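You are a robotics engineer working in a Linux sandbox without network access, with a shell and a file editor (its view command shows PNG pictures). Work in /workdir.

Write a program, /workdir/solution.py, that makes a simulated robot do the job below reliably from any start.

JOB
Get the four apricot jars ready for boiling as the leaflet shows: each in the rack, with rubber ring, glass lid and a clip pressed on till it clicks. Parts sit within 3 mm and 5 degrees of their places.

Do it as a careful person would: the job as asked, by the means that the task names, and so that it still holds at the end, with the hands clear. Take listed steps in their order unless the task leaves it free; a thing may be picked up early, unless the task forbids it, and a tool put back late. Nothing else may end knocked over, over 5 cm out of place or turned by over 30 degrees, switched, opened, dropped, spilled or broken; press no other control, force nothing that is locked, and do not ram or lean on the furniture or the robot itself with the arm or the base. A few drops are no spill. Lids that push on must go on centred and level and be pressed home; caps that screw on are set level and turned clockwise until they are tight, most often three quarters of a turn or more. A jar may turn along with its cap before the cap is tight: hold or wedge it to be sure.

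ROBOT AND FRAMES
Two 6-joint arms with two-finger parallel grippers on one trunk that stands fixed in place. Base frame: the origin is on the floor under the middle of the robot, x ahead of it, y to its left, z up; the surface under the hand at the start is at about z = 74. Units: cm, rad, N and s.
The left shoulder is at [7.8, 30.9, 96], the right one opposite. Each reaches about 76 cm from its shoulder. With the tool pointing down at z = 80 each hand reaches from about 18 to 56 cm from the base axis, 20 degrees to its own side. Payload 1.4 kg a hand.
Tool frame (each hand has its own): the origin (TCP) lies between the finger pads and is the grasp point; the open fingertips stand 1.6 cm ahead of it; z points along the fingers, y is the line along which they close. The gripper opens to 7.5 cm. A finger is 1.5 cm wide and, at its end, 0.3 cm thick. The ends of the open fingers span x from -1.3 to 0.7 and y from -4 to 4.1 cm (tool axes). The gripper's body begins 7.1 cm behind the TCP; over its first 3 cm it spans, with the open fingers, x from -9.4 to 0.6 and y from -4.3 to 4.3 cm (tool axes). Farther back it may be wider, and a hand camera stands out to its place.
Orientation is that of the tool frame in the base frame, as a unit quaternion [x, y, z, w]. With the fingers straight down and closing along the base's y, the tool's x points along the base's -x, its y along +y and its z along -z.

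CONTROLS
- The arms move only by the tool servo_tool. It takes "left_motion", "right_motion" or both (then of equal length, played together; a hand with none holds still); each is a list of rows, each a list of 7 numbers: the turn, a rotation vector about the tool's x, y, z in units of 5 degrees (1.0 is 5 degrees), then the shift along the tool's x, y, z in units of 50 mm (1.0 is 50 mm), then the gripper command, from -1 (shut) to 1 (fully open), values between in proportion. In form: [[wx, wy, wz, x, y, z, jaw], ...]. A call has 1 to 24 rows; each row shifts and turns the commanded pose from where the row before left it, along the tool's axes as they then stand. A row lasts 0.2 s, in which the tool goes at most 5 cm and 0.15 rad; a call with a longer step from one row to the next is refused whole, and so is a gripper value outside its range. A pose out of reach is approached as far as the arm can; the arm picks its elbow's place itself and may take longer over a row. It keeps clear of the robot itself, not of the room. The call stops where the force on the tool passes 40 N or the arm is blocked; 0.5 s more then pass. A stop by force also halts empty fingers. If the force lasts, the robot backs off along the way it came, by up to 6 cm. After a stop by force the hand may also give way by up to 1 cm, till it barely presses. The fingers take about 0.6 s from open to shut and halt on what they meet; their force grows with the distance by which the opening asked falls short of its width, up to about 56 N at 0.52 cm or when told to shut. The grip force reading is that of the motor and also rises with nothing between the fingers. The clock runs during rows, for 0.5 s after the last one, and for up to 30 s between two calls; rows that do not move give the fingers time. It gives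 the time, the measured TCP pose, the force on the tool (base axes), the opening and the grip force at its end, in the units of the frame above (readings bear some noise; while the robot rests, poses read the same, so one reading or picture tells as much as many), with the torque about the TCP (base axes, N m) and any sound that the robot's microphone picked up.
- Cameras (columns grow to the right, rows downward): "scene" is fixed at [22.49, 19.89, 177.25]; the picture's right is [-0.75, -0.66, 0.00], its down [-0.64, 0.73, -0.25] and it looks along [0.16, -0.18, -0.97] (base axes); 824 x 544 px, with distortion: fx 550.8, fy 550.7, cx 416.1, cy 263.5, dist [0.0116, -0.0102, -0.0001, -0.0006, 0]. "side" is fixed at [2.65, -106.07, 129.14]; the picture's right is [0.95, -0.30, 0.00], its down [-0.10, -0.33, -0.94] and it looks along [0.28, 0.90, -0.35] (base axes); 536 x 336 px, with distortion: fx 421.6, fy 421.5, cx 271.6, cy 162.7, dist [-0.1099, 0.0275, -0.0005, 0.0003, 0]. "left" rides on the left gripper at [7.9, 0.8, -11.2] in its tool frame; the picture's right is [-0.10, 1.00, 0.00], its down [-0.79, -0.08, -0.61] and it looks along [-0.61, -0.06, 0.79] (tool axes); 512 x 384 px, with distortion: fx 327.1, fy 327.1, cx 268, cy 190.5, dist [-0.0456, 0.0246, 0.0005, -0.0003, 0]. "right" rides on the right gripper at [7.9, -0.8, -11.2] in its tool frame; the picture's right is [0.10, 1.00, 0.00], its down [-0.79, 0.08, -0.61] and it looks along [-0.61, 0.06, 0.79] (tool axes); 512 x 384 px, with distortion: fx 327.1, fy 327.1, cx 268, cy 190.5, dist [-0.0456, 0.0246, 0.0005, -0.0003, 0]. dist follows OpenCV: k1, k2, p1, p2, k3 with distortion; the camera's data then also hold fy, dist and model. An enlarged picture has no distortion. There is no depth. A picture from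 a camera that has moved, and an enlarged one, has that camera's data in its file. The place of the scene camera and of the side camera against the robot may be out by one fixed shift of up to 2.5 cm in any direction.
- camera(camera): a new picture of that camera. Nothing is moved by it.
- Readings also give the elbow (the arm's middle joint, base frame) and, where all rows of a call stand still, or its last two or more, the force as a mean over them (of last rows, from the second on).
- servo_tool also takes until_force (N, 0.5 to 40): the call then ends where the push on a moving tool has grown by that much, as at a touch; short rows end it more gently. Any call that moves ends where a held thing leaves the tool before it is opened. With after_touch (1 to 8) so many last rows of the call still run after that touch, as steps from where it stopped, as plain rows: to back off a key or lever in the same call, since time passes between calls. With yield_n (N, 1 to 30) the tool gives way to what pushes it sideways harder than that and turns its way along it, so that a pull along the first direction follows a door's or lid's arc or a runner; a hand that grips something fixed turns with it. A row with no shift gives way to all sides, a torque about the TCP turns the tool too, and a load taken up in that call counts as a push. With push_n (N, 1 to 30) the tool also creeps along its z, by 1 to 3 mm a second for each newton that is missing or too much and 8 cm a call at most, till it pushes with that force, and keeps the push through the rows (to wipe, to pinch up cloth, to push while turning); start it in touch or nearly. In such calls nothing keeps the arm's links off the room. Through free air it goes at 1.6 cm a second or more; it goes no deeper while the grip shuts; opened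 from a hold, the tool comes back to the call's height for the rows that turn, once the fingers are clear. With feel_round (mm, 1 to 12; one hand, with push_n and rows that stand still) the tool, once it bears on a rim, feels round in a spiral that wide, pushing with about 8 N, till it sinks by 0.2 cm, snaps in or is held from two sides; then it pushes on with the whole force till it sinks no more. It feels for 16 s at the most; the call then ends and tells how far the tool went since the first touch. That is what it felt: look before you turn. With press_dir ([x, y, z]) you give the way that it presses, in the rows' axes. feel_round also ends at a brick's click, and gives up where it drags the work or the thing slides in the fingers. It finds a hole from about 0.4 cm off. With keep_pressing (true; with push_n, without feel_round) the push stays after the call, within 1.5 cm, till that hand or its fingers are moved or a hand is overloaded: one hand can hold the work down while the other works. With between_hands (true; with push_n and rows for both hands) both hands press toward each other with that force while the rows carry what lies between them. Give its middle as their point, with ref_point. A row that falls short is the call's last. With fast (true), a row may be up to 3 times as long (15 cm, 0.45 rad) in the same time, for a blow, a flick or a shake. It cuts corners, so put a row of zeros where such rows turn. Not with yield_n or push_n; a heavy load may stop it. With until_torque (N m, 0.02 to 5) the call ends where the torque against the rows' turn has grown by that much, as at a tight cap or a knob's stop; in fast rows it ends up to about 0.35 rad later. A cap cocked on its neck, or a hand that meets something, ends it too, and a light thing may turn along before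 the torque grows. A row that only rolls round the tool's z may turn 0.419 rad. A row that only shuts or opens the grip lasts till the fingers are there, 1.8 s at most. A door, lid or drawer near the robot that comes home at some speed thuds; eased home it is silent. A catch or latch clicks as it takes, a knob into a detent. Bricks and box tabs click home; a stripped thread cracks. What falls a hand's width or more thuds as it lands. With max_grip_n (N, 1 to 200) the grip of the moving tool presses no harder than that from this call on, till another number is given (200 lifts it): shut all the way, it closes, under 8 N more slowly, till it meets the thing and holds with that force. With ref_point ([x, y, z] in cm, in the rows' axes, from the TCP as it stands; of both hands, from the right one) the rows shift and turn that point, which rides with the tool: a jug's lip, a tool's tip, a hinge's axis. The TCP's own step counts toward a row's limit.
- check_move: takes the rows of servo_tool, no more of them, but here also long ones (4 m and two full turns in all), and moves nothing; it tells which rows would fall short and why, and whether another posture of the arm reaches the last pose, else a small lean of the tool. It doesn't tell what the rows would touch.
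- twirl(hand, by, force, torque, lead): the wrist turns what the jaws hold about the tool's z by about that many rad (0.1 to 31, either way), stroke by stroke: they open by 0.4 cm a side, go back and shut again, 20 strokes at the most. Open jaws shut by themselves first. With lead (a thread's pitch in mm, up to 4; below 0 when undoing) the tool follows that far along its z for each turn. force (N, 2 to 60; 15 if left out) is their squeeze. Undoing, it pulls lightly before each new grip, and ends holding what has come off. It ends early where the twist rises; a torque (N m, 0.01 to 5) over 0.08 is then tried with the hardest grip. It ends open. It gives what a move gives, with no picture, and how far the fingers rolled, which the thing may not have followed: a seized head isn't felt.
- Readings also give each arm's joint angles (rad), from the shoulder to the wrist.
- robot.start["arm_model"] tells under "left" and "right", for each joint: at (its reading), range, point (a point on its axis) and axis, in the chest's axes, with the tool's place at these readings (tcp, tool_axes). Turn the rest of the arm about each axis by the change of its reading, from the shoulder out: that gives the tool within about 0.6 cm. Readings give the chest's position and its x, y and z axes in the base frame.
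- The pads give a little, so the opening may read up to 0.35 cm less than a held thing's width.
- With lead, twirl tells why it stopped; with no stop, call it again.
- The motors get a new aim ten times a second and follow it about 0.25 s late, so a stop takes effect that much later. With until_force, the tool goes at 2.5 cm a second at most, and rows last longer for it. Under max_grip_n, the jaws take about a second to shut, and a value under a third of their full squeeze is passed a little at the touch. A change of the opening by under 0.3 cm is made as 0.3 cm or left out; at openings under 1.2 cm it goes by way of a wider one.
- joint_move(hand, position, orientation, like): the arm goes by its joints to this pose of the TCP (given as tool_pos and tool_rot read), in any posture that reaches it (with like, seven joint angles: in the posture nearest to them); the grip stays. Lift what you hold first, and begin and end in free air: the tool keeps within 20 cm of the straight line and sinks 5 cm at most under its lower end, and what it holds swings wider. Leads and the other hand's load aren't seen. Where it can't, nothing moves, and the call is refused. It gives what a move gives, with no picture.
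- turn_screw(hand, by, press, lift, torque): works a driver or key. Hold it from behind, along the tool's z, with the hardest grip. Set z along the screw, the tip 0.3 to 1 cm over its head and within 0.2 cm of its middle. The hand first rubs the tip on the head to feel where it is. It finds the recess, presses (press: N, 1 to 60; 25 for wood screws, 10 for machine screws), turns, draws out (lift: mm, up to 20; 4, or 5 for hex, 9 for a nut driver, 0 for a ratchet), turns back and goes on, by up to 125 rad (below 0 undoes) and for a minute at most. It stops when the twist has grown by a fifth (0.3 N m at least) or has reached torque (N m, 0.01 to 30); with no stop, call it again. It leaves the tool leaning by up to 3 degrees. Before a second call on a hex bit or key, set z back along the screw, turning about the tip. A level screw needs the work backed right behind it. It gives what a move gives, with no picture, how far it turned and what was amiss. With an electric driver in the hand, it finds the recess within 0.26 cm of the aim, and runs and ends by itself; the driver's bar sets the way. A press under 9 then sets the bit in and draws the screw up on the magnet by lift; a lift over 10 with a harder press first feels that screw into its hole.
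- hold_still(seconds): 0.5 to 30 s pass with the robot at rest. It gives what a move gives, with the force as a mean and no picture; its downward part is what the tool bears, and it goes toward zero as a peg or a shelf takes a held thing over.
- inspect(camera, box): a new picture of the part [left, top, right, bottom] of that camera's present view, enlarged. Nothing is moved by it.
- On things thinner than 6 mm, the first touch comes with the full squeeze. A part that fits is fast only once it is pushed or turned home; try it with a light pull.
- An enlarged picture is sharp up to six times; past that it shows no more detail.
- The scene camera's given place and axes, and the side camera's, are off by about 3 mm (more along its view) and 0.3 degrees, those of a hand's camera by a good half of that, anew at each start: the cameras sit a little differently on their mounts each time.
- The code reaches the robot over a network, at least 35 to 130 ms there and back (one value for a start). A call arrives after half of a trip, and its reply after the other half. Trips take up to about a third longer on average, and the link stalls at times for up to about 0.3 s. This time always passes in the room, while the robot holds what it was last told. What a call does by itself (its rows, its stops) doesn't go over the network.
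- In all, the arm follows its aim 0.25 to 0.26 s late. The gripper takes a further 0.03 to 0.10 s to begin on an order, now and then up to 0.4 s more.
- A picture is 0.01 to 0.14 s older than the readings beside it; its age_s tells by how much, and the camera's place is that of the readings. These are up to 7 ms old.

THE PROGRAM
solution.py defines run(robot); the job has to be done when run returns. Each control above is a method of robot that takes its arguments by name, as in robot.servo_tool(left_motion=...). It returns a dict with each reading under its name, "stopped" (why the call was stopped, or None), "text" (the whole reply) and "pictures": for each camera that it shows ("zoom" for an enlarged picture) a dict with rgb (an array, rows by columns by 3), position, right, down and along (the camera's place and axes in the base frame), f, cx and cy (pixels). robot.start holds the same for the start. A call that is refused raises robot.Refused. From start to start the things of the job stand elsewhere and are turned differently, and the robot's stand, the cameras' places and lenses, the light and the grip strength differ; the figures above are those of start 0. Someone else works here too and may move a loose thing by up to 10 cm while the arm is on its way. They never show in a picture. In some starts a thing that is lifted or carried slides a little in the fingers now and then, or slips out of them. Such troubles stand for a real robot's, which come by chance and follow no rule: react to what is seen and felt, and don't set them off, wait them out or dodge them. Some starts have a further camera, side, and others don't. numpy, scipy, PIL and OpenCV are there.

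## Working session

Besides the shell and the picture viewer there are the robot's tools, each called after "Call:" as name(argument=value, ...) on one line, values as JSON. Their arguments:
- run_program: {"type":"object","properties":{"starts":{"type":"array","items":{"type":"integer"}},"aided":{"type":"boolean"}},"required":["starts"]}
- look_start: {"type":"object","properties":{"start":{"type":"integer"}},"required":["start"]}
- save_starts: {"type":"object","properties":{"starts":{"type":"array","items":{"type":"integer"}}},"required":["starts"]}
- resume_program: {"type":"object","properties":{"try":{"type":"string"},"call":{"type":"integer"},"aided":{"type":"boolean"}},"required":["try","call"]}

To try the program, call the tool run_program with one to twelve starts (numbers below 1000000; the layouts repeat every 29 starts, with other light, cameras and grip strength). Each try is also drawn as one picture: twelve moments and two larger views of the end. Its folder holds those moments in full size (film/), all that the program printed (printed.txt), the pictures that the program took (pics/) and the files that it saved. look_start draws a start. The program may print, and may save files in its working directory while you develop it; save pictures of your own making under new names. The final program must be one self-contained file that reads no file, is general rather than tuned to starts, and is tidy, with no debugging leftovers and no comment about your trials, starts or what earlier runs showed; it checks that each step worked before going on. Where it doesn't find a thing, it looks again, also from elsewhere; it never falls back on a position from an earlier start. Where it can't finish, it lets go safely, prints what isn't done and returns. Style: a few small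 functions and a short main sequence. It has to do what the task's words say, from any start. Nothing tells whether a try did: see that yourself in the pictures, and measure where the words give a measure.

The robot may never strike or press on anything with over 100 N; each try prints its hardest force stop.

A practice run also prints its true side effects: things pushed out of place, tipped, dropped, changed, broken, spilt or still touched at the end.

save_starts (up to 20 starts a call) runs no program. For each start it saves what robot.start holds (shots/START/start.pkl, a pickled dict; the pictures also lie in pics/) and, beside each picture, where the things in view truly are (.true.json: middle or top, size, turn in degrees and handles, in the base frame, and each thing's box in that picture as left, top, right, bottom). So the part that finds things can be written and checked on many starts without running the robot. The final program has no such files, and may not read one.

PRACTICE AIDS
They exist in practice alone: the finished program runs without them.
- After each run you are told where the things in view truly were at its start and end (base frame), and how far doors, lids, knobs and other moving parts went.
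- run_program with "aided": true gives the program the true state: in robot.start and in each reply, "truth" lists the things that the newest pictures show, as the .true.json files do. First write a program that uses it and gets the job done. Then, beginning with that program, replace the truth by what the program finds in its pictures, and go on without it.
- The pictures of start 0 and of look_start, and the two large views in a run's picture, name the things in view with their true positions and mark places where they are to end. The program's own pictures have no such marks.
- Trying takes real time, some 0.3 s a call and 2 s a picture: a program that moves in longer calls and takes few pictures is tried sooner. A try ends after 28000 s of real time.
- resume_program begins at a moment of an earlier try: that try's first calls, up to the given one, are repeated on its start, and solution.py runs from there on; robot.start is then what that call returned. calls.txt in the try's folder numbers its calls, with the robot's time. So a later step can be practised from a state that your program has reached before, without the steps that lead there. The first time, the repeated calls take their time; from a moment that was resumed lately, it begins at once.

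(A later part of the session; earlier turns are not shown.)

```bash
cd /workdir; cat src/p4*.py src/p5*.py
```

```text
# ---------------------------------------------------------------- the things and the room they leave

def circle(radius, z, count=48):
    angles = np.arange(count) * 2 * np.pi / count
    return np.c_[radius * np.cos(angles), radius * np.sin(angles), np.full(count, z)]


def polyline(corners, step):
    """Middles and spans of short pieces of a line through the corners."""
    points, spans = [], []
    for a, b in zip(corners, corners[1:]):
        count = max(1, round(norm(b - a) / step))
        points += [a + (b - a) * (k + 0.5) / count for k in range(count)]
        spans += [(b - a) / count] * count
    return np.array(points), np.array(spans)


# A jar's origin is at its foot, a ring's and a lid's in the middle, a clip's where it bears on the lid.
# A clip's x runs from leg to leg and its y across the strip.
RIM, JAR_TOP, RING_HOLE, PEG, STRIP = 2.9, 8.4, 2.35, 2.07, 0.8
CLIP = np.array([(0.61, 0, 0), (1.42, 0, 0.75), (2.44, 0, 0.75), (3.15, 0, 0.16), (3.15, 0, -1.8), (3.01, 0, -2.11),
                 (3.29, 0, -2.47)])
CLIP = np.r_[CLIP[::-1] * [-1, 1, 1], CLIP]
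FINGER = np.array([(0.65, 0.9, -1.59), (0.65, 0.75, -1.19), (0.65, 0.25, 1.52), (0.65, -0.03, 1.4), (-0.48, 0, 1.54), (-2.11, 0.03, -0.28)])
FINGERS = [(FINGER + Y * OPEN / 2) * [1, side, 1] for side in (1, -1)]
SHAPE = {
    "fingers": np.concatenate(FINGERS),
    "jar": np.concatenate([circle(RIM, z, 20) for z in np.linspace(0, 7.5, 7)] + [circle(r, JAR_TOP, 16) for r in (1.2, 2.3)]),
    "ring": np.r_[circle(RIM, 0.15, 24), circle(RIM, -0.15, 24), circle(1.3, 0, 8)],
    "lid": np.r_[circle(RIM, 0.6, 24), circle(RIM, -0.6, 24), circle(1.5, 0.6, 12)],
    "clip": np.concatenate([polyline(CLIP + Y * y, 0.6)[0] for y in (-STRIP, STRIP)]),
}
SEAT = {"jar": 0.0, "ring": 7.65, "lid": 8.4, "clip": 9.1}
RACK_SHAPE = np.concatenate([circle(3.4, 3.0, 20) + holder for holder in HOLDERS] + [
    polyline(np.array([(x, -3, 4.0), (x, 3, 4.0)]), 0.7)[0] for x in (-11.8, 11.8)])
TRUNK = np.array([(x, y, z) for y in np.arange(-43, 44, 2.0)
                  for x, z in [(16.8, z) for z in (78, 81, 84)] + [(x, 86.8) for x in (16.8, 14, 11, 8)]])
TRUNK = np.concatenate([TRUNK] + [circle(6.0, z, 16) + (7.8, y, 0) for y in (-30.9, 30.9) for z in np.arange(89, 105, 2.5)])
# Boxes (low and high corner) round the hand, mirrored in y; those of the fingers count from their inner faces.
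FINGER_BOXES = np.array([[(-1.2, 0, 0), (0.7, 0.5, 1.57)], [(-2.6, 0, -1.5), (0.8, 0.8, 0)],
                         [(-4.3, 0, -3.5), (0.8, 1.6, -1.5)], [(-7, 0, -7), (0.8, 2.3, -3.5)]])
BODY_BOXES = np.array([[(-9.4, 0, -10), (0.8, 4.8, -7)], [(-8, 0, -14), (-0.8, 3.6, -10)],
                       [(-13, 0, -26), (3, 8, -14)], [(0, 0, -13), (9.6, 2.3, -9.8)]])
HAND_SHAPE = np.concatenate([np.mgrid[tuple(slice(a, b, 1j * (int((b - a) / 2.5) + 2)) for a, b in box.T)].reshape(3, -1).T * [1, side, 1]
                             for box in np.r_[FINGER_BOXES, BODY_BOXES] for side in (1, -1)])
CUBE = np.array(list(itertools.product((-1, 1), repeat=3)))


class Thing:
    def __init__(self, kind, T, score=0.0, colour=1.0):
        self.kind, self.T, self.score, self.colour, self.holder = kind, T, score, colour, None

    @property
    def points(self):
        return apply(self.T, SHAPE[self.kind])

    @property
    def middle(self):
        return self.points.mean(0)

    @property
    def foot(self):
        return np.r_[self.middle[:2], self.points[:, 2].min()]

    @property
    def tilt(self):
        return np.arccos(np.clip(self.T[2, 2], -1, 1))


def lying(thing):
    return 45 * DEG < thing.tilt < 135 * DEG


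def clash(thing, other):
    """Whether two things would have to share their room, so that one of them is an illusion."""
    apart = thing.middle - other.middle
    if other.holder is not None and thing.kind != other.kind and apart[2] > -1 and thing.colour > 0.06:
        return False
    return norm(apart[:2]) < 1.5 + sum(part.kind != "clip" for part in (thing, other))


def clearance(T, opening, obstacles):
    """Least distance from the fingers and from the rest of the hand at T to the obstacle points."""
    near = (obstacles - T[:3, 3]) @ T[:3, :3]
    near = near[norm(near - [-2, 0, -10], axis=1) < 24]
    near[:, 1] = np.abs(near[:, 1])
    boxes = np.r_[FINGER_BOXES + Y * opening / 2, BODY_BOXES]
    outside = np.maximum(boxes[:, :1] - near, near - boxes[:, 1:])
    gaps = (norm(np.maximum(outside, 0), axis=2) + np.minimum(outside.max(2), 0)).min(1, initial=9)
    up = T[2, :3]
    lowest = T[2, 3] + np.minimum(BODY_BOXES[:, 0] * up, BODY_BOXES[:, 1] * up)[:, [0, 2]].sum(1) - BODY_BOXES[:, 1, 1] * abs(up[1])
    return gaps[:4].min(), min(gaps[4:].min(), lowest.min() - MAT + 0.4)


# ---------------------------------------------------------------- fitting outlines to pictures

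# Round edges: radius, height, and which way the two faces beside the edge look (0: seen through glass).
ROUND_EDGES = {
    "jar": [(1.94, 8.4, 0, 0), (1.94, 6.5, 0, 0), (2.87, 7.5, 1, 1), (2.87, 7.0, 1, -1), (2.38, 6.2, 1, 0),
            (2.38, 0.5, 1, -1), (2.77, 0.1, 1, -1)],
    "ring": [(RIM, 0.15, 1, 1), (RIM, -0.15, 1, -1), (RING_HOLE, 0.15, -1, 1), (RING_HOLE, -0.15, -1, -1)],
    "lid": [(2.85, 0.6, 1, 1), (2.85, -0.6, 1, -1), (2.26, 0.6, 0, 0), (2.36, 0.2, 0, 0), (0.77, 0.65, 0, 0)],
}
WALLS = {"jar": [(2.77, 0.4, 6.3), (2.38, 0.5, 6.2)], "ring": [], "lid": [(2.85, -0.5, 0.5)]}
# Cylinders (radius, low, high) whose outlines run just inside and just outside a thing's colour.
PAINT = {"jar": [(2.0, 1.0, 5.8), (2.9, -0.1, 6.8)], "ring": [(2.62, 0.05, 0.1), (3.25, -0.2, 0.2)],
         "lid": [(2.5, 0.3, 0.6), (3.3, -0.6, 0.6)]}
EDGE_LENGTH = {"jar": 60, "ring": 50, "lid": 50, "clip": 30, "fingers": 12}
SHARP_EDGES = {
    "clip": ([polyline(CLIP + Y * y, 0.35) for y in (-STRIP, STRIP)]
             + [polyline([fold - Y * STRIP, fold + Y * STRIP], 0.55) for fold in CLIP]),
    "fingers": [polyline(finger, 0.15) for finger in FINGERS],
}
# How far a fit may turn (rad) and shift (cm) its guess.
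CLOSELY, FREELY, ON_THE_TOP = [0.08] * 3 + [0.4] * 3, [0.1] * 3 + [0.5] * 3, [0.1] * 3 + [0.4, 0.4, 0.15]
RANDOM = np.random.default_rng(0)


def ramp(value, low, high):
    return np.clip((value - low) / (high - low), 0, 1)


def tint(rgb, kind, white):
    """How much each pixel has the colour of that kind of thing, from 0 to 1."""
    r, g, b = np.moveaxis(np.log(cv2.GaussianBlur(np.float32(rgb), (0, 0), 0.8) + 8) - np.float32(white), -1, 0)
    if kind == "jar":
        return ramp(r - b, 0.25, 0.45) * ramp(r - g, 0.1, 0.22) * ramp(g - b - 0.45 * (r - g), -0.02, 0.06)
    if kind == "ring":
        return ramp(r - g, 0.35, 0.6) * ramp(g - b - 0.5 * (r - g), 0.05, -0.05)
    if kind == "lid":
        return ramp(g - (r + b) / 2, 0.04, 0.09) * ramp(g - b, -0.09, -0.02) * ramp(g - b, 0.45, 0.3) * ramp(g - r, 0.0, 0.08)
    if kind == "mat":
        return ramp(b - r, 0.3, 0.45) * ramp(b - g, 0.08, 0.16)
    return np.zeros_like(r)


def edges(rgb):
    """Sharp edges as vectors at twice their angle, faint ones nearly as long as strong ones."""
    logs = cv2.GaussianBlur(np.log(np.float32(rgb) + 20), (0, 0), 0.9)
    gx, gy = [cv2.Sobel(logs, cv2.CV_32F, *order) for order in ((1, 0), (0, 1))]
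    field = cv2.GaussianBlur(np.dstack([(gy * gy - gx * gx).sum(2), -2 * (gx * gy).sum(2)]), (0, 0), 0.8)
    energy = norm(field, axis=2)
    floor = 4 * np.median(energy) + 1e-4
    strength = np.sqrt(energy)
    crest = np.maximum(strength - cv2.GaussianBlur(cv2.erode(strength, np.ones((7, 7))), (0, 0), 2) - 0.5 * np.sqrt(floor), 0)
    return field * (crest / (cv2.dilate(strength, np.ones((5, 5))) + np.sqrt(floor)) * 1.3 / (energy + 1e-9))[..., None]


def arc(eye, radius, z, side, face, rule=np.logical_or):
    points, out = circle(radius, z, int(14 * radius) + 4), circle(1, 0, int(14 * radius) + 4)
    seen = rule(side * ((eye - points) * out).sum(1) >= 0, face * (eye[2] - z) > 0)
    return points[seen], np.cross(Z, out[seen]) * 2 * np.pi * radius / len(points)


def flanks(eye, radius, low, high):
    """The two straight lines in the outline of a cylinder."""
    if norm(eye[:2]) < 1.2 * radius:
        return []
    feet = [rot(Z * (heading(eye) + sign * np.arccos(radius / norm(eye[:2])))) @ X * radius for sign in (1, -1)]
    return [polyline([foot + Z * low, foot + Z * high], 0.45) for foot in feet]


def outline(kind, eye):
    """Short pieces (middles and spans) of the edges seen from an eye, in the thing's own frame."""
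    lines = SHARP_EDGES.get(kind) or ([arc(eye, *edge) for edge in ROUND_EDGES[kind]]
                                      + [line for wall in WALLS[kind] for line in flanks(eye, *wall)])
    return [np.concatenate(part) for part in zip(*lines)]


def marks(view, kind, T):
    """Points of a thing at T with what the picture should hold there: two edge terms and the colour."""
    eye = apply(inv(T), view.T[:3, 3])
    points, spans = outline(kind, eye)
    flat, ends = [view.project(apply(T, p)) @ [1, 1j] / view.scale(T[:3, 3]) for p in (points, points + spans)]
    length, way = np.abs(ends - flat), np.exp(1j * np.angle(ends - flat))
    apart = np.complex64((flat - flat[:, None]) / way[:, None])
    overlap = np.exp(-0.5 * ((apart.real / 0.3) ** 2 + (apart.imag / 0.1) ** 2)) @ length / (0.3 * np.sqrt(2 * np.pi))
    terms = way ** 2 * length / np.maximum(overlap, 1) / EDGE_LENGTH[kind]
    terms = np.c_[terms.real, terms.imag, np.zeros(len(terms))]
    for (radius, low, high), weight in zip(PAINT.get(kind, ()), (0.25, -0.2)):
        lines = [arc(eye, radius, z, 1, face, np.logical_xor) for z, face in ((low, -1), (high, 1))] + flanks(eye, radius, low, high)
        paint = np.concatenate([line[0] for line in lines])
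        points, terms = np.r_[points, paint], np.r_[terms, np.tile(Z * weight / len(paint), (len(paint), 1))]
    return points, np.float32(terms / max(view.inside(view.project(apply(T, points))).mean(), 0.7))


def features(view, kind, blur):
    """The picture's edges and colour, blurred by so many pixels."""
    if "edges" not in view.cache:
        view.cache["edges"] = edges(view.rgb)
    if kind not in view.cache:
        view.cache[kind] = tint(view.rgb, kind, view.white)
    blur = round(max(blur, 0.7), 1)
    if (kind, blur) not in view.cache:
        both = cv2.GaussianBlur(np.float32(np.dstack([view.cache["edges"], view.cache[kind]])), (0, 0), blur)
        both[..., :2] = (both[..., :2] - 0.7 * cv2.blur(both[..., :2], (int(3 * blur + 6) * 2 + 1,) * 2)) * (1 + blur / 4)
        view.cache[kind, blur] = both
    return view.cache[kind, blur]


def fit(view, kind, T, spread, axes=np.eye(3), blurs=(0.12, 0.07, 0.035)):
    """The pose near T that suits the picture best. spread: how far it may be turned and shifted, in the given axes."""
    middle, spread = SHAPE[kind].mean(0), np.asarray(spread, float)
    centre, scale = apply(T, middle), view.scale(apply(T, middle))

    def poses(x):
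        R = Rotation.from_rotvec(x[:, :3] @ axes.T).as_matrix() @ T[:3, :3]
        return R, centre + x[:, 3:] @ axes.T - R @ middle

    def rate(x, points, terms, blur):
        R, p = poses(x)
        pixels = np.float32(view.project(points @ R.transpose(0, 2, 1) + p[:, None]))
        found = cv2.remap(features(view, kind, blur * scale), pixels, None, cv2.INTER_LINEAR)
        return found.reshape(len(x), -1) @ terms.ravel() - 0.004 * ((x / spread) ** 2).sum(1)

    mean, found, ray = np.zeros(6), T, unit(centre - view.T[:3, 3]) @ axes
    for blur in blurs:
        model, weight = marks(view, kind, found), np.diag(1 / spread ** 2 + np.repeat([(1.8 / blur) ** 2, 0.05], 3))
        weight[3:, 3:] += (np.eye(3) - np.outer(ray, ray) * (1 - (3.5 * scale / view.f) ** 2)) / (1.5 * blur) ** 2
        root = np.linalg.cholesky(inv(weight))
        for _ in range(5):
            x = mean + np.r_[np.zeros((1, 6)), RANDOM.standard_normal((99, 6))] @ root.T
            best = x[np.argsort(-rate(x, *model, blur))[:10]]
            moves, mean = best - mean, best.mean(0)
            root = np.linalg.cholesky(0.7 * moves.T @ moves / len(best) + 0.22 * root @ root.T)
        found = pose(*[part[0] for part in poses(mean[None])])
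    points, terms = marks(view, kind, found)
    painted = np.float32(view.project(apply(found, points[terms[:, 2] > 0])))
    colour = cv2.remap(view.cache[kind], painted[None], None, cv2.INTER_LINEAR).mean() if kind in PAINT else 1.0
    return Thing(kind, found, rate(mean[None], points, terms, blurs[-1])[0], colour)


def rests(kind):
    """The ways in which a thing can lie on a level top."""
    if kind == "clip":
        return ([rot(Z * yaw * DEG) @ rot(X * roll * DEG) for yaw in range(0, 360, 12) for roll in (68, 90, 112)]
                + [rot(Z * yaw * DEG) @ rot(X * roll * DEG) for yaw in range(0, 180, 12) for roll in (0, 180)])
    leaning = [rot(axis * 13 * DEG) for axis in circle(1, 0, 8)]
    return [np.eye(3)] + leaning + [rot(axis * np.pi / 2) for axis in circle(1, 0, 30) if kind == "jar"]


def resting(kind, R, spot):
    points = SHAPE[kind] @ R.T
    return pose(R, spot - np.r_[points.mean(0)[:2], points[:, 2].min()])


def likeliest_of(things):
    return max(things, key=lambda thing: thing.score)


def search(view, kind, guesses, within, spread, keep=8):
    """Slide each guessed pose over the picture by up to so many cm, then fit the best of them."""
    centre = apply(guesses[0], SHAPE[kind].mean(0))
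    step = 0.16 * view.scale(centre)
    size, free = 41, int(within / 0.16)
    grid = np.stack(np.meshgrid(*[np.arange(-size - free, size + free + 1)] * 2), -1) * step + view.project(centre)
    patch = cv2.remap(features(view, kind, 1.1 * step), np.float32(grid), None, cv2.INTER_LINEAR)
    found = []
    for T in guesses:
        points, terms = marks(view, kind, T)
        cells = np.clip(np.round((view.project(apply(T, points)) - view.project(centre)) / step).astype(int), -size, size) + size
        template = np.zeros((2 * size + 1, 2 * size + 1, 3), np.float32)
        np.add.at(template, (cells[:, 1], cells[:, 0]), terms)
        _, score, _, place = cv2.minMaxLoc(cv2.matchTemplate(patch, template, cv2.TM_CCORR))
        middle = apply(T, SHAPE[kind].mean(0))
        found.append((score, shift(view.at_height(view.project(middle) + (np.array(place) - free) * step, middle[2])[0] - middle) @ T))
    found.sort(key=lambda f: -f[0])
    rough = sorted((fit(view, kind, T, spread, blurs=(0.12, 0.07)) for _, T in found[:keep]), key=lambda thing: -thing.score)
    return likeliest_of(fit(view, kind, thing.T, spread, blurs=(0.06, 0.035)) for thing in rough[:2])


def both_ways(view, jar):
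    """A jar on its side looks much the same either way round: the fits for the given way and for the other."""
    hinge = shift(apply(jar.T, Z * 3.35))
    across = unit(np.cross(hinge[:3, 3] - view.T[:3, 3], jar.T[:3, 2]))
    return [search(view, "jar", [hinge @ turn(across * (way + tip)) @ inv(hinge) @ jar.T for tip in (0, 0.17, -0.17)],
                   1.0, FREELY) for way in (0, np.pi)]


def recognise(view, kind, guesses, within, spread):
    thing = search(view, kind, guesses, within, spread)
    return likeliest_of(both_ways(view, thing)) if kind == "jar" and lying(thing) else thing
```

```bash
cd /workdir; cat src/p6*.py src/p7*.py
```

```text
# ---------------------------------------------------------------- the survey of the table

KINDS = ("jar", "ring", "lid", "clip")
SURE = 0.22
LIKELY = {"jar": 0.33, "ring": 0.3, "lid": 0.27, "clip": 0.23}
MAP_MIDDLE, MAP_HALF, MAP_DENSITY = np.array([49.0, 7.0]), np.array([33.0, 57.0]), 6
FOOTPRINT = {"jar": (0, 2.4), "ring": (2.3, 2.9), "lid": (0, 2.8), "clip": (0, 3.0)}
MID_HEIGHT = {"jar": MAT + 4.2, "ring": MAT + 1.15, "lid": MAT + 0.5, "clip": MAT + 0.5}


def table_map(view, z):
    return view.plan(shift((*MAP_MIDDLE, z)), MAP_HALF, MAP_DENSITY)


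def to_cells(points):
    return np.int32((np.reshape(points, (-1, 3))[:, :2] - MAP_MIDDLE + MAP_HALF) * MAP_DENSITY)


def from_cell(cell, z):
    return np.r_[np.array(cell) / MAP_DENSITY + MAP_MIDDLE - MAP_HALF, z]


def disc(radius):
    return cv2.getStructuringElement(cv2.MORPH_ELLIPSE, (2 * int(radius * MAP_DENSITY) + 1,) * 2)


def blank(image, points, radius):
    for cell in to_cells(points).tolist():
        cv2.circle(image, cell, int(radius * MAP_DENSITY), 0, -1)
    return image


def white_of(view, rack):
    """The colour cast of a camera, read off the steel rack."""
    plate = view.plan(rack, 8, 4).reshape(-1, 3).astype(float)
    logs = np.log(plate[(plate.max(1) > 40) & (plate.max(1) < 245)] + 8)
    return np.median(logs - logs.mean(1, keepdims=True), 0) if len(logs) else np.zeros(3)


def find_mats(view):
    """Frames and half sizes of the blue mats."""
    blue = np.uint8(tint(table_map(view, MAT), "mat", view.white) > 0.5)
    for step, radius in ((cv2.MORPH_OPEN, 0.4), (cv2.MORPH_CLOSE, 3.0)):
        blue = cv2.morphologyEx(blue, step, disc(radius))
    boxes = [cv2.minAreaRect(patch) for patch in cv2.findContours(blue, cv2.RETR_EXTERNAL, cv2.CHAIN_APPROX_SIMPLE)[0]
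             if cv2.contourArea(patch) > 150 * MAP_DENSITY ** 2]
    return [(pose(rot(Z * angle * DEG), from_cell(middle, MAT)), np.array(size) / MAP_DENSITY / 2) for middle, size, angle in boxes]


def find_leaflet(view, rack):
    """Points on the leaflet, which leans back from the nearest long straight edge beyond the rack."""
    half, density, lines = np.array([11.0, 42.0]), 4, []
    for yaw in np.arange(-16, 17) * DEG:
        frame = pose(rot(Z * yaw), (rack[0, 3] + 22, rack[1, 3], TABLE))
        grey = np.log(np.float32(view.plan(frame, half, density)).mean(2) + 8)
        step = cv2.dilate(np.abs(cv2.blur(cv2.Sobel(grey, cv2.CV_32F, 1, 0), (1, 5))), np.ones((1, 2)))
        cover = cv2.blur(ramp(step, 0.1, 0.25), (1, 40 * density), borderType=cv2.BORDER_CONSTANT)
        _, score, _, place = cv2.minMaxLoc(cover - np.float32(0.015 * np.arange(cover.shape[1]) / density))
        lines.append((score, frame @ shift(np.r_[np.array(place) / density - half, 0])))
    foot = max(lines, key=lambda line: line[0])[1]
    return apply(foot, [(0.45 * z, y, z) for z in np.arange(0, 30, 1.8) for y in np.arange(-22, 23, 1.8)])


def fence(mats):
    """Points that keep the hands from whatever stands beyond the two ends of the table."""
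    ends = [y for frame, half in mats for y in apply(frame, CUBE * np.r_[half, 0])[:, 1]]
    ends = (min(ends) - 20, max(ends) + 20) if len(mats) == 2 else ()
    return np.reshape(list(itertools.product(range(43, 80, 3), ends, range(78, 110, 3))), (-1, 3))


def table_top(rgb, white):
    """Which cells of a map show the pale table or something on it."""
    logs = np.log(cv2.GaussianBlur(np.float32(rgb), (0, 0), 1) + 8)
    change = logs - np.median(logs[logs.mean(2) >= np.median(logs[rgb.any(2)].mean(1))], 0)
    top = np.uint8((change.mean(2) > -0.55) & (np.ptp(change, axis=2) < 0.22) | (tint(rgb, "mat", white) > 0.5))
    top = np.pad(top, 40)
    for step, radius in ((cv2.MORPH_OPEN, 0.8), (cv2.MORPH_CLOSE, 5.0), (cv2.MORPH_ERODE, 0.6)):
        top = cv2.morphologyEx(top, step, disc(radius))
    return top[40:-40, 40:-40]


def hints(view, kind):
    """How much each cell of the map speaks for that kind of thing: its colour, or for a clip its corners."""
    rgb = table_map(view, MID_HEIGHT[kind])
    if kind != "clip":
        return np.float32(tint(rgb, kind, view.white) * table_top(rgb, view.white))
    grey = cv2.GaussianBlur(np.log(np.float32(rgb).mean(2) + 20), (0, 0), 0.7)
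    return np.clip(np.sqrt(np.abs(cv2.cornerMinEigenVal(grey, 7))), 0, 0.06) * table_top(rgb, view.white)


def likeliest(view, kind, hint, known, doubted):
    """The place that looks most like that kind of thing, apart from where known points show and doubted places."""
    eye, z = view.T[:3, 3], MID_HEIGHT[kind]
    known = known[known[:, 2] < eye[2] - 5]
    blank(hint, eye + (known - eye) * (z - eye[2]) / (known[:, 2:] - eye[2]), 1.3)
    reach = np.hypot(*np.mgrid[-20:21, -20:21]) / MAP_DENSITY
    evidence = cv2.filter2D(hint, -1, np.float32((reach >= FOOTPRINT[kind][0]) & (reach <= FOOTPRINT[kind][1])))
    return from_cell(cv2.minMaxLoc(blank(evidence, doubted, 2.5))[3], z)


class SceneCamera:
    """The fixed camera. The room's frame is its own, set to the height at which the rack stands."""

    def __init__(self, robot):
        self.robot, self.lift, self.white, self.wide = robot, 0.0, np.zeros(3), None

    def look(self, points=None):
        """A picture, enlarged on the given points."""
        if points is None:
            view = self.wide = View(self.robot.camera(camera="scene")["pictures"]["scene"])
        else:
            view = View(self.robot.inspect(camera="scene", box=self.wide.box(points))["pictures"]["zoom"])
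        view.T, view.white = shift(Z * self.lift) @ view.given, self.white
        return view


class Room:
    """What is known of the table and the things on it."""

    def __init__(self, robot):
        self.scene, self.left, self.right = SceneCamera(robot), Arm(robot, "left"), Arm(robot, "right")
        self.left.other, self.right.other = self.right, self.left
        self.rack, self.things, self.mats, self.pegs, self.fixtures = None, [], [], [], np.zeros((0, 3))
        self.mirages, self.touched, self.unease = [], set(), 0.0

    def floor(self, points):
        """Height of whatever lies flat under the points."""
        heights = np.full(np.shape(points)[:-1], TABLE)
        for frame, half in self.mats:
            heights[(np.abs((points - frame[:3, 3]) @ frame[:3, :2]) < half).all(-1)] = MAT
        heights[norm((points - self.rack[:3, 3])[..., :2], axis=-1) < 11.3] = PLATE
        return heights

    def obstacles(self, *but):
        return np.concatenate([TRUNK + self.left.error[17:20], self.fixtures, apply(self.rack, RACK_SHAPE)]
                              + [thing.points for thing in self.things if thing not in but])

    def stack(self, holder):
        return [thing for thing in self.things if thing.holder == holder]

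    def due(self, holder):
        """The kind of thing that comes next in a holder; None when it is complete."""
        return (*KINDS, None)[len(self.stack(holder))]

    def beneath(self, point):
        """The seated things right under a point."""
        return [thing for thing in self.things if thing.holder is not None and norm((thing.middle - point)[:2]) < 4.5]

    def loose(self, kind):
        return [thing for thing in self.things if thing.kind == kind and thing.holder is None]

    def missing(self, kind):
        return len(HOLDERS) - sum(thing.kind == kind for thing in self.things)

    def seat(self, kind, holder):
        """Where that kind of thing belongs in a holder: on the axis of the jar, if that is there."""
        T, stack = self.rack @ shift(HOLDERS[holder] + Z * SEAT[kind]), self.stack(holder)
        return pose(T[:3, :3], np.r_[stack[0].T[:2, 3], T[2, 3]]) if stack else T

    def settle(self, thing, holder):
        """Note that a thing sits in its seat."""
        thing.T, thing.holder = self.seat(thing.kind, holder), holder
        self.touched.discard(holder)

    def doubt(self, holder):
        """Note that the top part in a holder may have come loose."""
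        for thing in self.stack(holder)[-1:]:
            thing.holder = None
            self.touched.add(holder)

    def distrust(self, thing):
        """Note that a thing which showed only faintly may be an illusion."""
        if thing.score < 0.3:
            self.mirages.append(thing)

    def find_rack(self):
        wide = self.scene.look()
        for middle in (rough_rack(wide), None if self.rack is None else self.rack[:3, 3]):
            rack = None if middle is None else fit_rack(self.scene.look(middle + CUBE * [13, 13, 1]), middle)
            if rack is not None:
                break
        else:
            raise Trouble("the rack is not in sight")
        if self.rack is None:
            self.scene.lift, self.scene.white = PLATE - rack[2, 3], white_of(wide, rack)
            self.rack = shift(Z * self.scene.lift) @ rack
            self.scene.look()
            return
        rack = pose(rack[:3, :3], wide.at_height(wide.project(rack[:3, 3]), PLATE)[0])
        rack = rack if rack[:3, 0] @ self.rack[:3, 0] > 0 else rack @ turn(Z * np.pi)
        for thing in self.things:
            thing.T = rack @ inv(self.rack) @ thing.T
        self.rack = rack

    def identify(self, camera, kinds, spot):
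        """Note the thing of one of these kinds that rests about there; tells whether the camera shows a new one."""
        view = camera.look(spot + Z * 2.5 + CUBE * [6.5, 6.5, 2.5])
        thing = likeliest_of(recognise(view, kind, [resting(kind, R, spot + Z * (kind == "ring")) for R in rests(kind)],
                                       2.5, ON_THE_TOP) for kind in kinds)
        if thing.score < LIKELY[thing.kind] or any(clash(thing, other) for other in self.things + self.mirages):
            return False
        self.things.append(thing)
        return True

    def find(self, camera, wide, kinds, tries):
        """Look closely at the likeliest places in a whole picture, till all things of these kinds are known."""
        hint, doubted = hints(wide, kinds[-1]), []
        hands = [apply(arm.T, HAND_SHAPE) for arm in (self.left, self.right)]
        busy = [apply(self.rack, 1.1 * DISC)] + self.pegs if "clip" in kinds else []
        while any(map(self.missing, kinds)) and len(doubted) < tries:
            place = likeliest(wide, kinds[-1], hint, np.concatenate([self.obstacles()] + hands + busy), doubted)
            if not self.identify(camera, list(filter(self.missing, kinds)), np.r_[place[:2], self.floor(place)]):
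                doubted.append(place)

    def survey(self):
        """Find the rack, the mats, the leaflet and the loose things anew. The arms have to be parked."""
        former = [thing for thing in self.things if thing.holder is None and not self.beneath(thing.middle)]
        self.things = [thing for thing in self.things if thing.holder is not None]
        self.find_rack()
        if not self.mats:
            self.mats = find_mats(self.scene.wide)
            self.fixtures = np.r_[find_leaflet(self.scene.wide, self.rack), fence(self.mats)]
        for holder in self.touched:
            kind = self.due(holder)
            self.identify(self.scene, [kind], Thing(kind, self.seat(kind, holder)).foot - Z * (kind == "ring"))
        for thing in former:
            if self.missing(thing.kind):
                self.identify(self.scene, [thing.kind], np.r_[thing.middle[:2], self.floor(thing.middle)])
        for kinds, tries in ((["ring"], 3), (["jar"], 3), (["lid"], 3), (KINDS, 6)):
            self.find(self.scene, self.scene.wide, kinds, tries)
            self.pegs = self.pegs or [ring.points for ring in self.loose("ring")]


# ---------------------------------------------------------------- choosing grips and ways

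# A grip: the tool's pose in the thing's frame, the point between the pads that counts, the opening
# for the approach, the squeeze, and the openings at which the thing is held properly.
Grip = collections.namedtuple("Grip", "T pad opening force widths")
Move = collections.namedtuple("Move", "rating arm thing grip goals goal")
HOVER = 6.0
YAWS = np.arange(0, 360, 15) * DEG
LEANS = np.arange(0.05, 0.86, 0.1)
PARK = {"left": aim(1.5, 0.3, (10, 60, 100)), "right": aim(-0.6, 0.25, (26, -43, 99))}
MEETING_PLACES = list(itertools.product((33, 39), (-9, -1), (93, 99)))
FINGER_LOWS = np.r_[FINGER, [(-7, 0, -6)]]


def grip_at(frame, pad, opening, force, widths):
    return Grip(frame @ shift(-np.array(pad, float)), np.array(pad, float), opening, force, widths)


def clip_by_legs(frame):
    return grip_at(shift(-Z * 0.9) @ frame, (0, 0, 0.75), OPEN, 45, (6.0, 6.9))


def grips(room, thing, handover=False):
    """Groups of grips; those of one group leave the same choice of poses for setting the thing down."""
    kind = thing.kind
    if kind == "jar":
        leans = np.outer([1, -1], [0.6, 0.75, 0.9, 1.05, 1.57, 1.9, 2.2]).ravel() if lying(thing) else np.arange(0.05, 1.4, 0.1)
        height = 4.4 if lying(thing) else 6.6
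        return [[grip_at(aim(yaw, lean, Z * height), (0, 0, 0), OPEN, 40, (5.1, 6.0)) for yaw in YAWS] for lean in leans]
    if kind == "lid":
        return [[grip_at(aim(yaw, lean), (0.2, 0, 1.2), OPEN, 20, (5.3, 6.0)) for yaw in YAWS]
                for lean in np.r_[-0.45:0.7:0.1, 0.7:1.1:0.03]]
    if kind == "ring":
        mat = min(room.mats, key=lambda mat: norm(mat[0][:3, 3] - thing.middle))[0] if room.mats else np.eye(4)
        yaws = heading(mat[:3, 0] @ thing.T[:3, :3]) + np.add.outer(np.arange(4) * 90, [0, -12, 12]).ravel() * DEG
        return [[grip_at(aim(yaw, lean) @ shift(Y * side * 2.67), (0.1, 0, 1.2), 1.1, 15, (0.2, 0.8)) for yaw in yaws]
                for lean in LEANS[1:] for side in (1, -1)]
    upward = turn(-X * np.round(np.arctan2(*thing.T[2, 1:3]) / (np.pi / 2)) * np.pi / 2)
    pinches = [grip_at(upward @ aim(yaw, 0, Z * 0.3) @ turn(X * roll) @ turn(-Y * lean), (0.05, 0, 1.0), 2.3, 25, (0.05, 1.1))
               for yaw in (0, np.pi) for lean in np.r_[-0.55:0.8:0.1] for roll in (0, 0.2, -0.2, 0.4, -0.4) if lying(thing)]
    if handover:
        return [[grip for grip in pinches if grip.T[2, 1] > 0 and grip.T[0, 2] * grip.T[0, 0] < -0.1]]
    spans = [clip_by_legs(upward @ aim(yaw, lean)) for yaw in (np.pi / 2, -np.pi / 2) for lean in np.r_[-0.45:1.0:0.1]]
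    return [[grip] for grip in pinches + spans]


def astride(grip):
    """For a ring: the tool's pose with the open fingers on either side of it, nearer the one opposite the grip."""
    return grip.T @ shift(Y * inv(grip.T)[1, 3] * (1 - 0.5 / 2.67))


def ease(room, arm, T, opening, obstacles):
    """How comfortably the hand stands at T; minus infinity if it cannot."""
    u = arm.solve(T, 0.05)
    if u is None:
        return -np.inf
    tips = apply(T, np.concatenate([(FINGER_LOWS + Y * opening / 2) * [1, side, 1] for side in (1, -1)]))
    fingers, body = clearance(T, opening, obstacles)
    height = (tips[:, 2] - room.floor(tips)).min()
    if fingers < 0.25 or body < 0.8 or height < -0.55:
        return -np.inf
    margin = np.minimum(u - LOWEST, HIGHEST - u).min()
    return (1.5 * min(fingers, 1.2) + 0.5 * min(body, 3) + 2 * min(height, 0.1) + 4 * min(margin, 0.35)
            - 0.3 * abs(u[4]) - 0.2 * abs(u[5]) + room.unease * RANDOM.standard_normal())


def best(options, rate):
    """The highest rating and the option that has it."""
    return max(((rate(option), option) for option in options), key=lambda rated: rated[0], default=(-np.inf, None))


def best_goal(room, arm, thing, held, opening, goals):
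    """The best of the goals for a thing whose pose in the tool's frame is held."""
    obstacles = room.obstacles(thing, *room.beneath(goals[0][:3, 3]))
    return best(goals, lambda goal: ease(room, arm, goal @ inv(held), opening, obstacles))


def plan_move(room, arm, thing, goals):
    """The best way for one arm to take a thing to one of the goals (None: to the other hand)."""
    obstacles, moves = room.obstacles(thing, *room.beneath(thing.middle)), []

    def rate(grip):
        rating = ease(room, arm, thing.T @ grip.T, grip.opening, obstacles) - 1.5 * abs(np.arcsin(-grip.T[2, 0]) - 0.35) * (thing.kind != "clip")
        if thing.kind == "clip" and lying(thing):
            rating -= 4 * abs(grip.T[2, 2]) + abs(grip.T[1, 0] + 0.25)
        return min(rating, ease(room, arm, thing.T @ astride(grip), OPEN, obstacles)) if thing.kind == "ring" else rating

    for group in grips(room, thing, handover=goals is None):
        rating, grip = best(group, rate)
        if rating > -np.inf:
            end, goal = (0, None) if goals is None else best_goal(room, arm, thing, inv(grip.T), grip.opening, goals)
            moves.append(Move(rating + end, arm, thing, grip, goals, goal))
    rating, move = best(moves, lambda move: move.rating)
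    return move if rating > -np.inf else None


def best_move(room, moves):
    return best(filter(None, moves), lambda move: move.rating + (move.arm is room.left))[1]


def turned(T, kind):
    """The poses that are as good as T for that kind of thing."""
    return [T @ turn(Z * yaw) for yaw in ((0, np.pi) if kind == "clip" else YAWS)]


def plan_direct(room, thing, holder):
    """The move that ends in the holder, for a clip on its side by way of both hands."""
    if thing.kind == "clip" and lying(thing):
        return plan_move(room, room.right, thing, None)
    seats = turned(room.seat(thing.kind, holder), thing.kind)
    return best_move(room, [plan_move(room, arm, thing, seats) for arm in (room.left, room.right)])


def free_spots(room, thing, near):
    """Flat, empty places between the mats' outer edges, the nearest first."""
    corners = [apply(frame, CUBE * np.r_[half, 0]) for frame, half in room.mats] + [apply(room.rack, circle(11, 0))]
    hull, taken = cv2.convexHull(np.float32(np.concatenate(corners)[:, :2])), cKDTree(np.concatenate([room.obstacles(thing)] + room.pegs)[:, :2])
    radius, spots = 5.0 if thing.kind == "jar" else 4.0, []
    for spot in sorted(np.mgrid[20:66:1.5, -40:56:1.5, 0:1].reshape(3, -1).T, key=lambda spot: norm(spot[:2] - near)):
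        if (cv2.pointPolygonTest(hull, spot[:2].tolist(), True) > 2 and taken.query(spot[:2])[0] > radius + 1.5
                and all(norm(spot - other) > 5 for other in spots)):
            heights = room.floor(spot + circle(radius, 0, 16))
            if np.ptp(heights) == 0 and heights[0] != PLATE:
                spots.append(spot)
                yield spot + Z * heights[0]


def stagings(room, thing, spot):
    """Sets of resting poses at a spot from which the thing is easier to take, the most useful first."""
    kind, ahead = thing.kind, heading(spot - (room.left if thing.kind == "jar" else room.right).base)
    if kind != "clip":
        sets = [[rot(Z * yaw) for yaw in YAWS]]
        if kind == "lid":
            sets.append([rot(Z * yaw) @ thing.T[:3, :3] for yaw in YAWS])
        if kind == "jar" and lying(thing):
            sets.append([rot(Z * (ahead + way)) @ rot(X * np.pi / 2) @ rot(Z * yaw) for way in (0, np.pi) for yaw in YAWS])
    elif lying(thing):
        sets = [[rot(Z * (ahead + yaw * DEG)) @ rot(X * np.pi / 2) @ rot(Z * flip) for yaw in yaws for flip in (0, np.pi)]
                for yaws in ((180, 160, 200), (135, 225), (110, 250), (80, 280))]
    else:
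        rolls = np.array([80, 68, 58]) if thing.tilt < 1 else np.array([100, 112, 122])
        sets = [[rot(Z * yaw) @ rot(X * way * roll * DEG) for yaw in YAWS for way in (1, -1)] for roll in rolls]
    return [[resting(kind, R, spot) for R in turns] for turns in sets]


def settled(kind, T):
    """How a thing comes to rest when let go at T: a clip that leans far enough falls on its side."""
    if kind == "lid":
        return resting(kind, np.eye(3), Thing(kind, T).foot)
    if kind != "clip" or not lying(Thing(kind, T)):
        return T
    back = unit(T[:3, 2] * [1, 1, 0])
    return resting(kind, np.c_[np.cross(Z, back), Z, back], Thing(kind, T).foot)


def plan_detour(room, thing, holder):
    """A move to a free spot, if possible to one from which the thing can go straight to the holder."""
    arms = (room.left, room.right)[::1 if thing.kind in ("jar", "ring") else -1]
    near = {"jar": (42, 30), "ring": (42, 30), "lid": (37, 0), "clip": (38, -22)}[thing.kind]
    moves, start = [], thing.T
    for arm, spot in itertools.product(arms, list(itertools.islice(free_spots(room, thing, near), 5))):
        move = next(filter(None, (plan_move(room, arm, thing, goals) for goals in stagings(room, thing, spot))), None)
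        if move:
            thing.T = settled(thing.kind, move.goal)
            onward, thing.T = plan_direct(room, thing, holder), start
            if onward:
                return move
            moves.append(move)
    return moves[0] if moves else None


def plan(room, kind, holder):
    """The next move towards getting a thing of that kind into the holder."""
    things = room.loose(kind)
    stray = [thing for thing in things if room.beneath(thing.middle) or norm((thing.middle - room.rack[:3, 3])[:2]) < 11]
    for choice in (stray, things):
        move = best_move(room, [plan_direct(room, thing, holder) for thing in choice])
        move = move or next(filter(None, (plan_detour(room, thing, holder) for thing in choice)), None)
        if move:
            return move
    raise Trouble("no %s can be taken" % kind)


def plan_take(room, holder):
    """The left hand's grip for the clip in the right hand, and its goals: the seat, or else a stand for the right hand."""
    clip, hand = room.right.load, apply(shift(Z * 100) @ inv(room.right.load.T), HAND_SHAPE)
    stands = ([resting("clip", rot(Z * yaw * DEG), spot) for yaw in (75, 90, 105, 255, 270, 285)] for spot in free_spots(room, clip, (38, -2)))
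    for goals in itertools.chain([turned(room.seat("clip", holder), "clip")], itertools.islice(stands, 5)):
        rating, grip = best([clip_by_legs(aim(np.pi / 2, lean)) for lean in LEANS], lambda grip: (
            best_goal(room, room.left, clip, inv(grip.T), OPEN, goals)[0] + 1.5 * grip.T[2, 0]
            + 3 * min(*clearance(shift(Z * 100) @ grip.T, OPEN, hand), 1)))
        if rating > -np.inf:
            return grip, goals
    raise Trouble("the left hand has no place for a clip")


def plan_meeting(room, grip):
    """A pose in which the right hand holds its clip level, so that the left hand can come down on it with that grip."""
    clip, obstacles = room.right.load, room.obstacles()

    def rate(T):
        if room.right.solve(T, 0.1) is None:
            return -np.inf
        take, higher, hover = [shift(Z * up) @ T @ clip.T @ grip.T for up in (0, 3, HOVER)]
        eases = [ease(room, room.right, T, 1, obstacles)] + [ease(room, room.left, U, OPEN, obstacles) for U in (take, hover)]
        return min(eases) + min(*clearance(higher, OPEN, apply(T, HAND_SHAPE)), 2) - 1.5 * take[2, 2]

    rating, T = best([pose(rot(Z * yaw) @ rot(X * tilt * DEG), place) @ inv(clip.T)
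                      for place in MEETING_PLACES for yaw in YAWS for tilt in range(0, 61, 15)], rate)
    if rating == -np.inf:
        raise Trouble("the clip cannot be handed over")
    return T


def raised(arm, T, height):
    """A pose within reach at that height, above T or a little nearer to the shoulder."""
    inward = unit((arm.base - T[:3, 3]) * [1, 1, 0])
    for back, tip in ((0, 0), (3, 0), (0, 0.2), (6, 0), (0, 0.4), (10, 0), (15, 0), (6, 0.4)):
        via = pose(rot(np.cross(Z, inward) * tip) @ T[:3, :3], T[:3, 3] + Z * (height - T[2, 3]) + inward * back)
        if arm.solve(via, 0.03) is not None:
            return [via]
    return []


def leeway(arm, T, obstacles):
    """Least distance from the hand at T and its load to the obstacles (a tree of points)."""
    load = obstacles.query(apply(T, arm.load.points), distance_upper_bound=4)[0].min() if arm.load else np.inf
    return min(*clearance(T, arm.width, obstacles.data), load)


def travel(room, arm, goal):
    """Go to a pose by a way that keeps the hand and its load clear of everything."""
    if norm(arm.T - goal) < 0.01:
        return
    arm.resync()
    obstacles, ways = cKDTree(np.r_[room.obstacles(), apply(arm.other.T, HAND_SHAPE)]), []
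    for height in (0, 86, 91, 96, 101, 106):
        vias = [via for T in (arm.T, goal) if T[2, 3] < height - 1 for via in raised(arm, T, height)]
        if vias or not height:
            path = arm.path(vias + [goal])
            gaps = np.array([leeway(arm, arm.model(u, arm.slack, arm.error), obstacles)
                             for a, b in zip([arm.u] + path, path) for u in ((a + b) / 2, b)])
            ways.append(((np.maximum(3 - gaps, 0) ** 3).sum() + 0.1 * len(path), gaps, path))
            if gaps.min() >= 3:
                break
    _, gaps, path = min(ways, key=lambda way: way[0])
    if gaps.min() < min(0.6, gaps[0], gaps[-1]) - 0.3:
        raise Trouble("the %s hand has no clear way" % arm.side)
    if arm.follow(path) or norm(arm.miss(goal)) > 3:
        raise Trouble("the %s hand was held up on its way" % arm.side)
```

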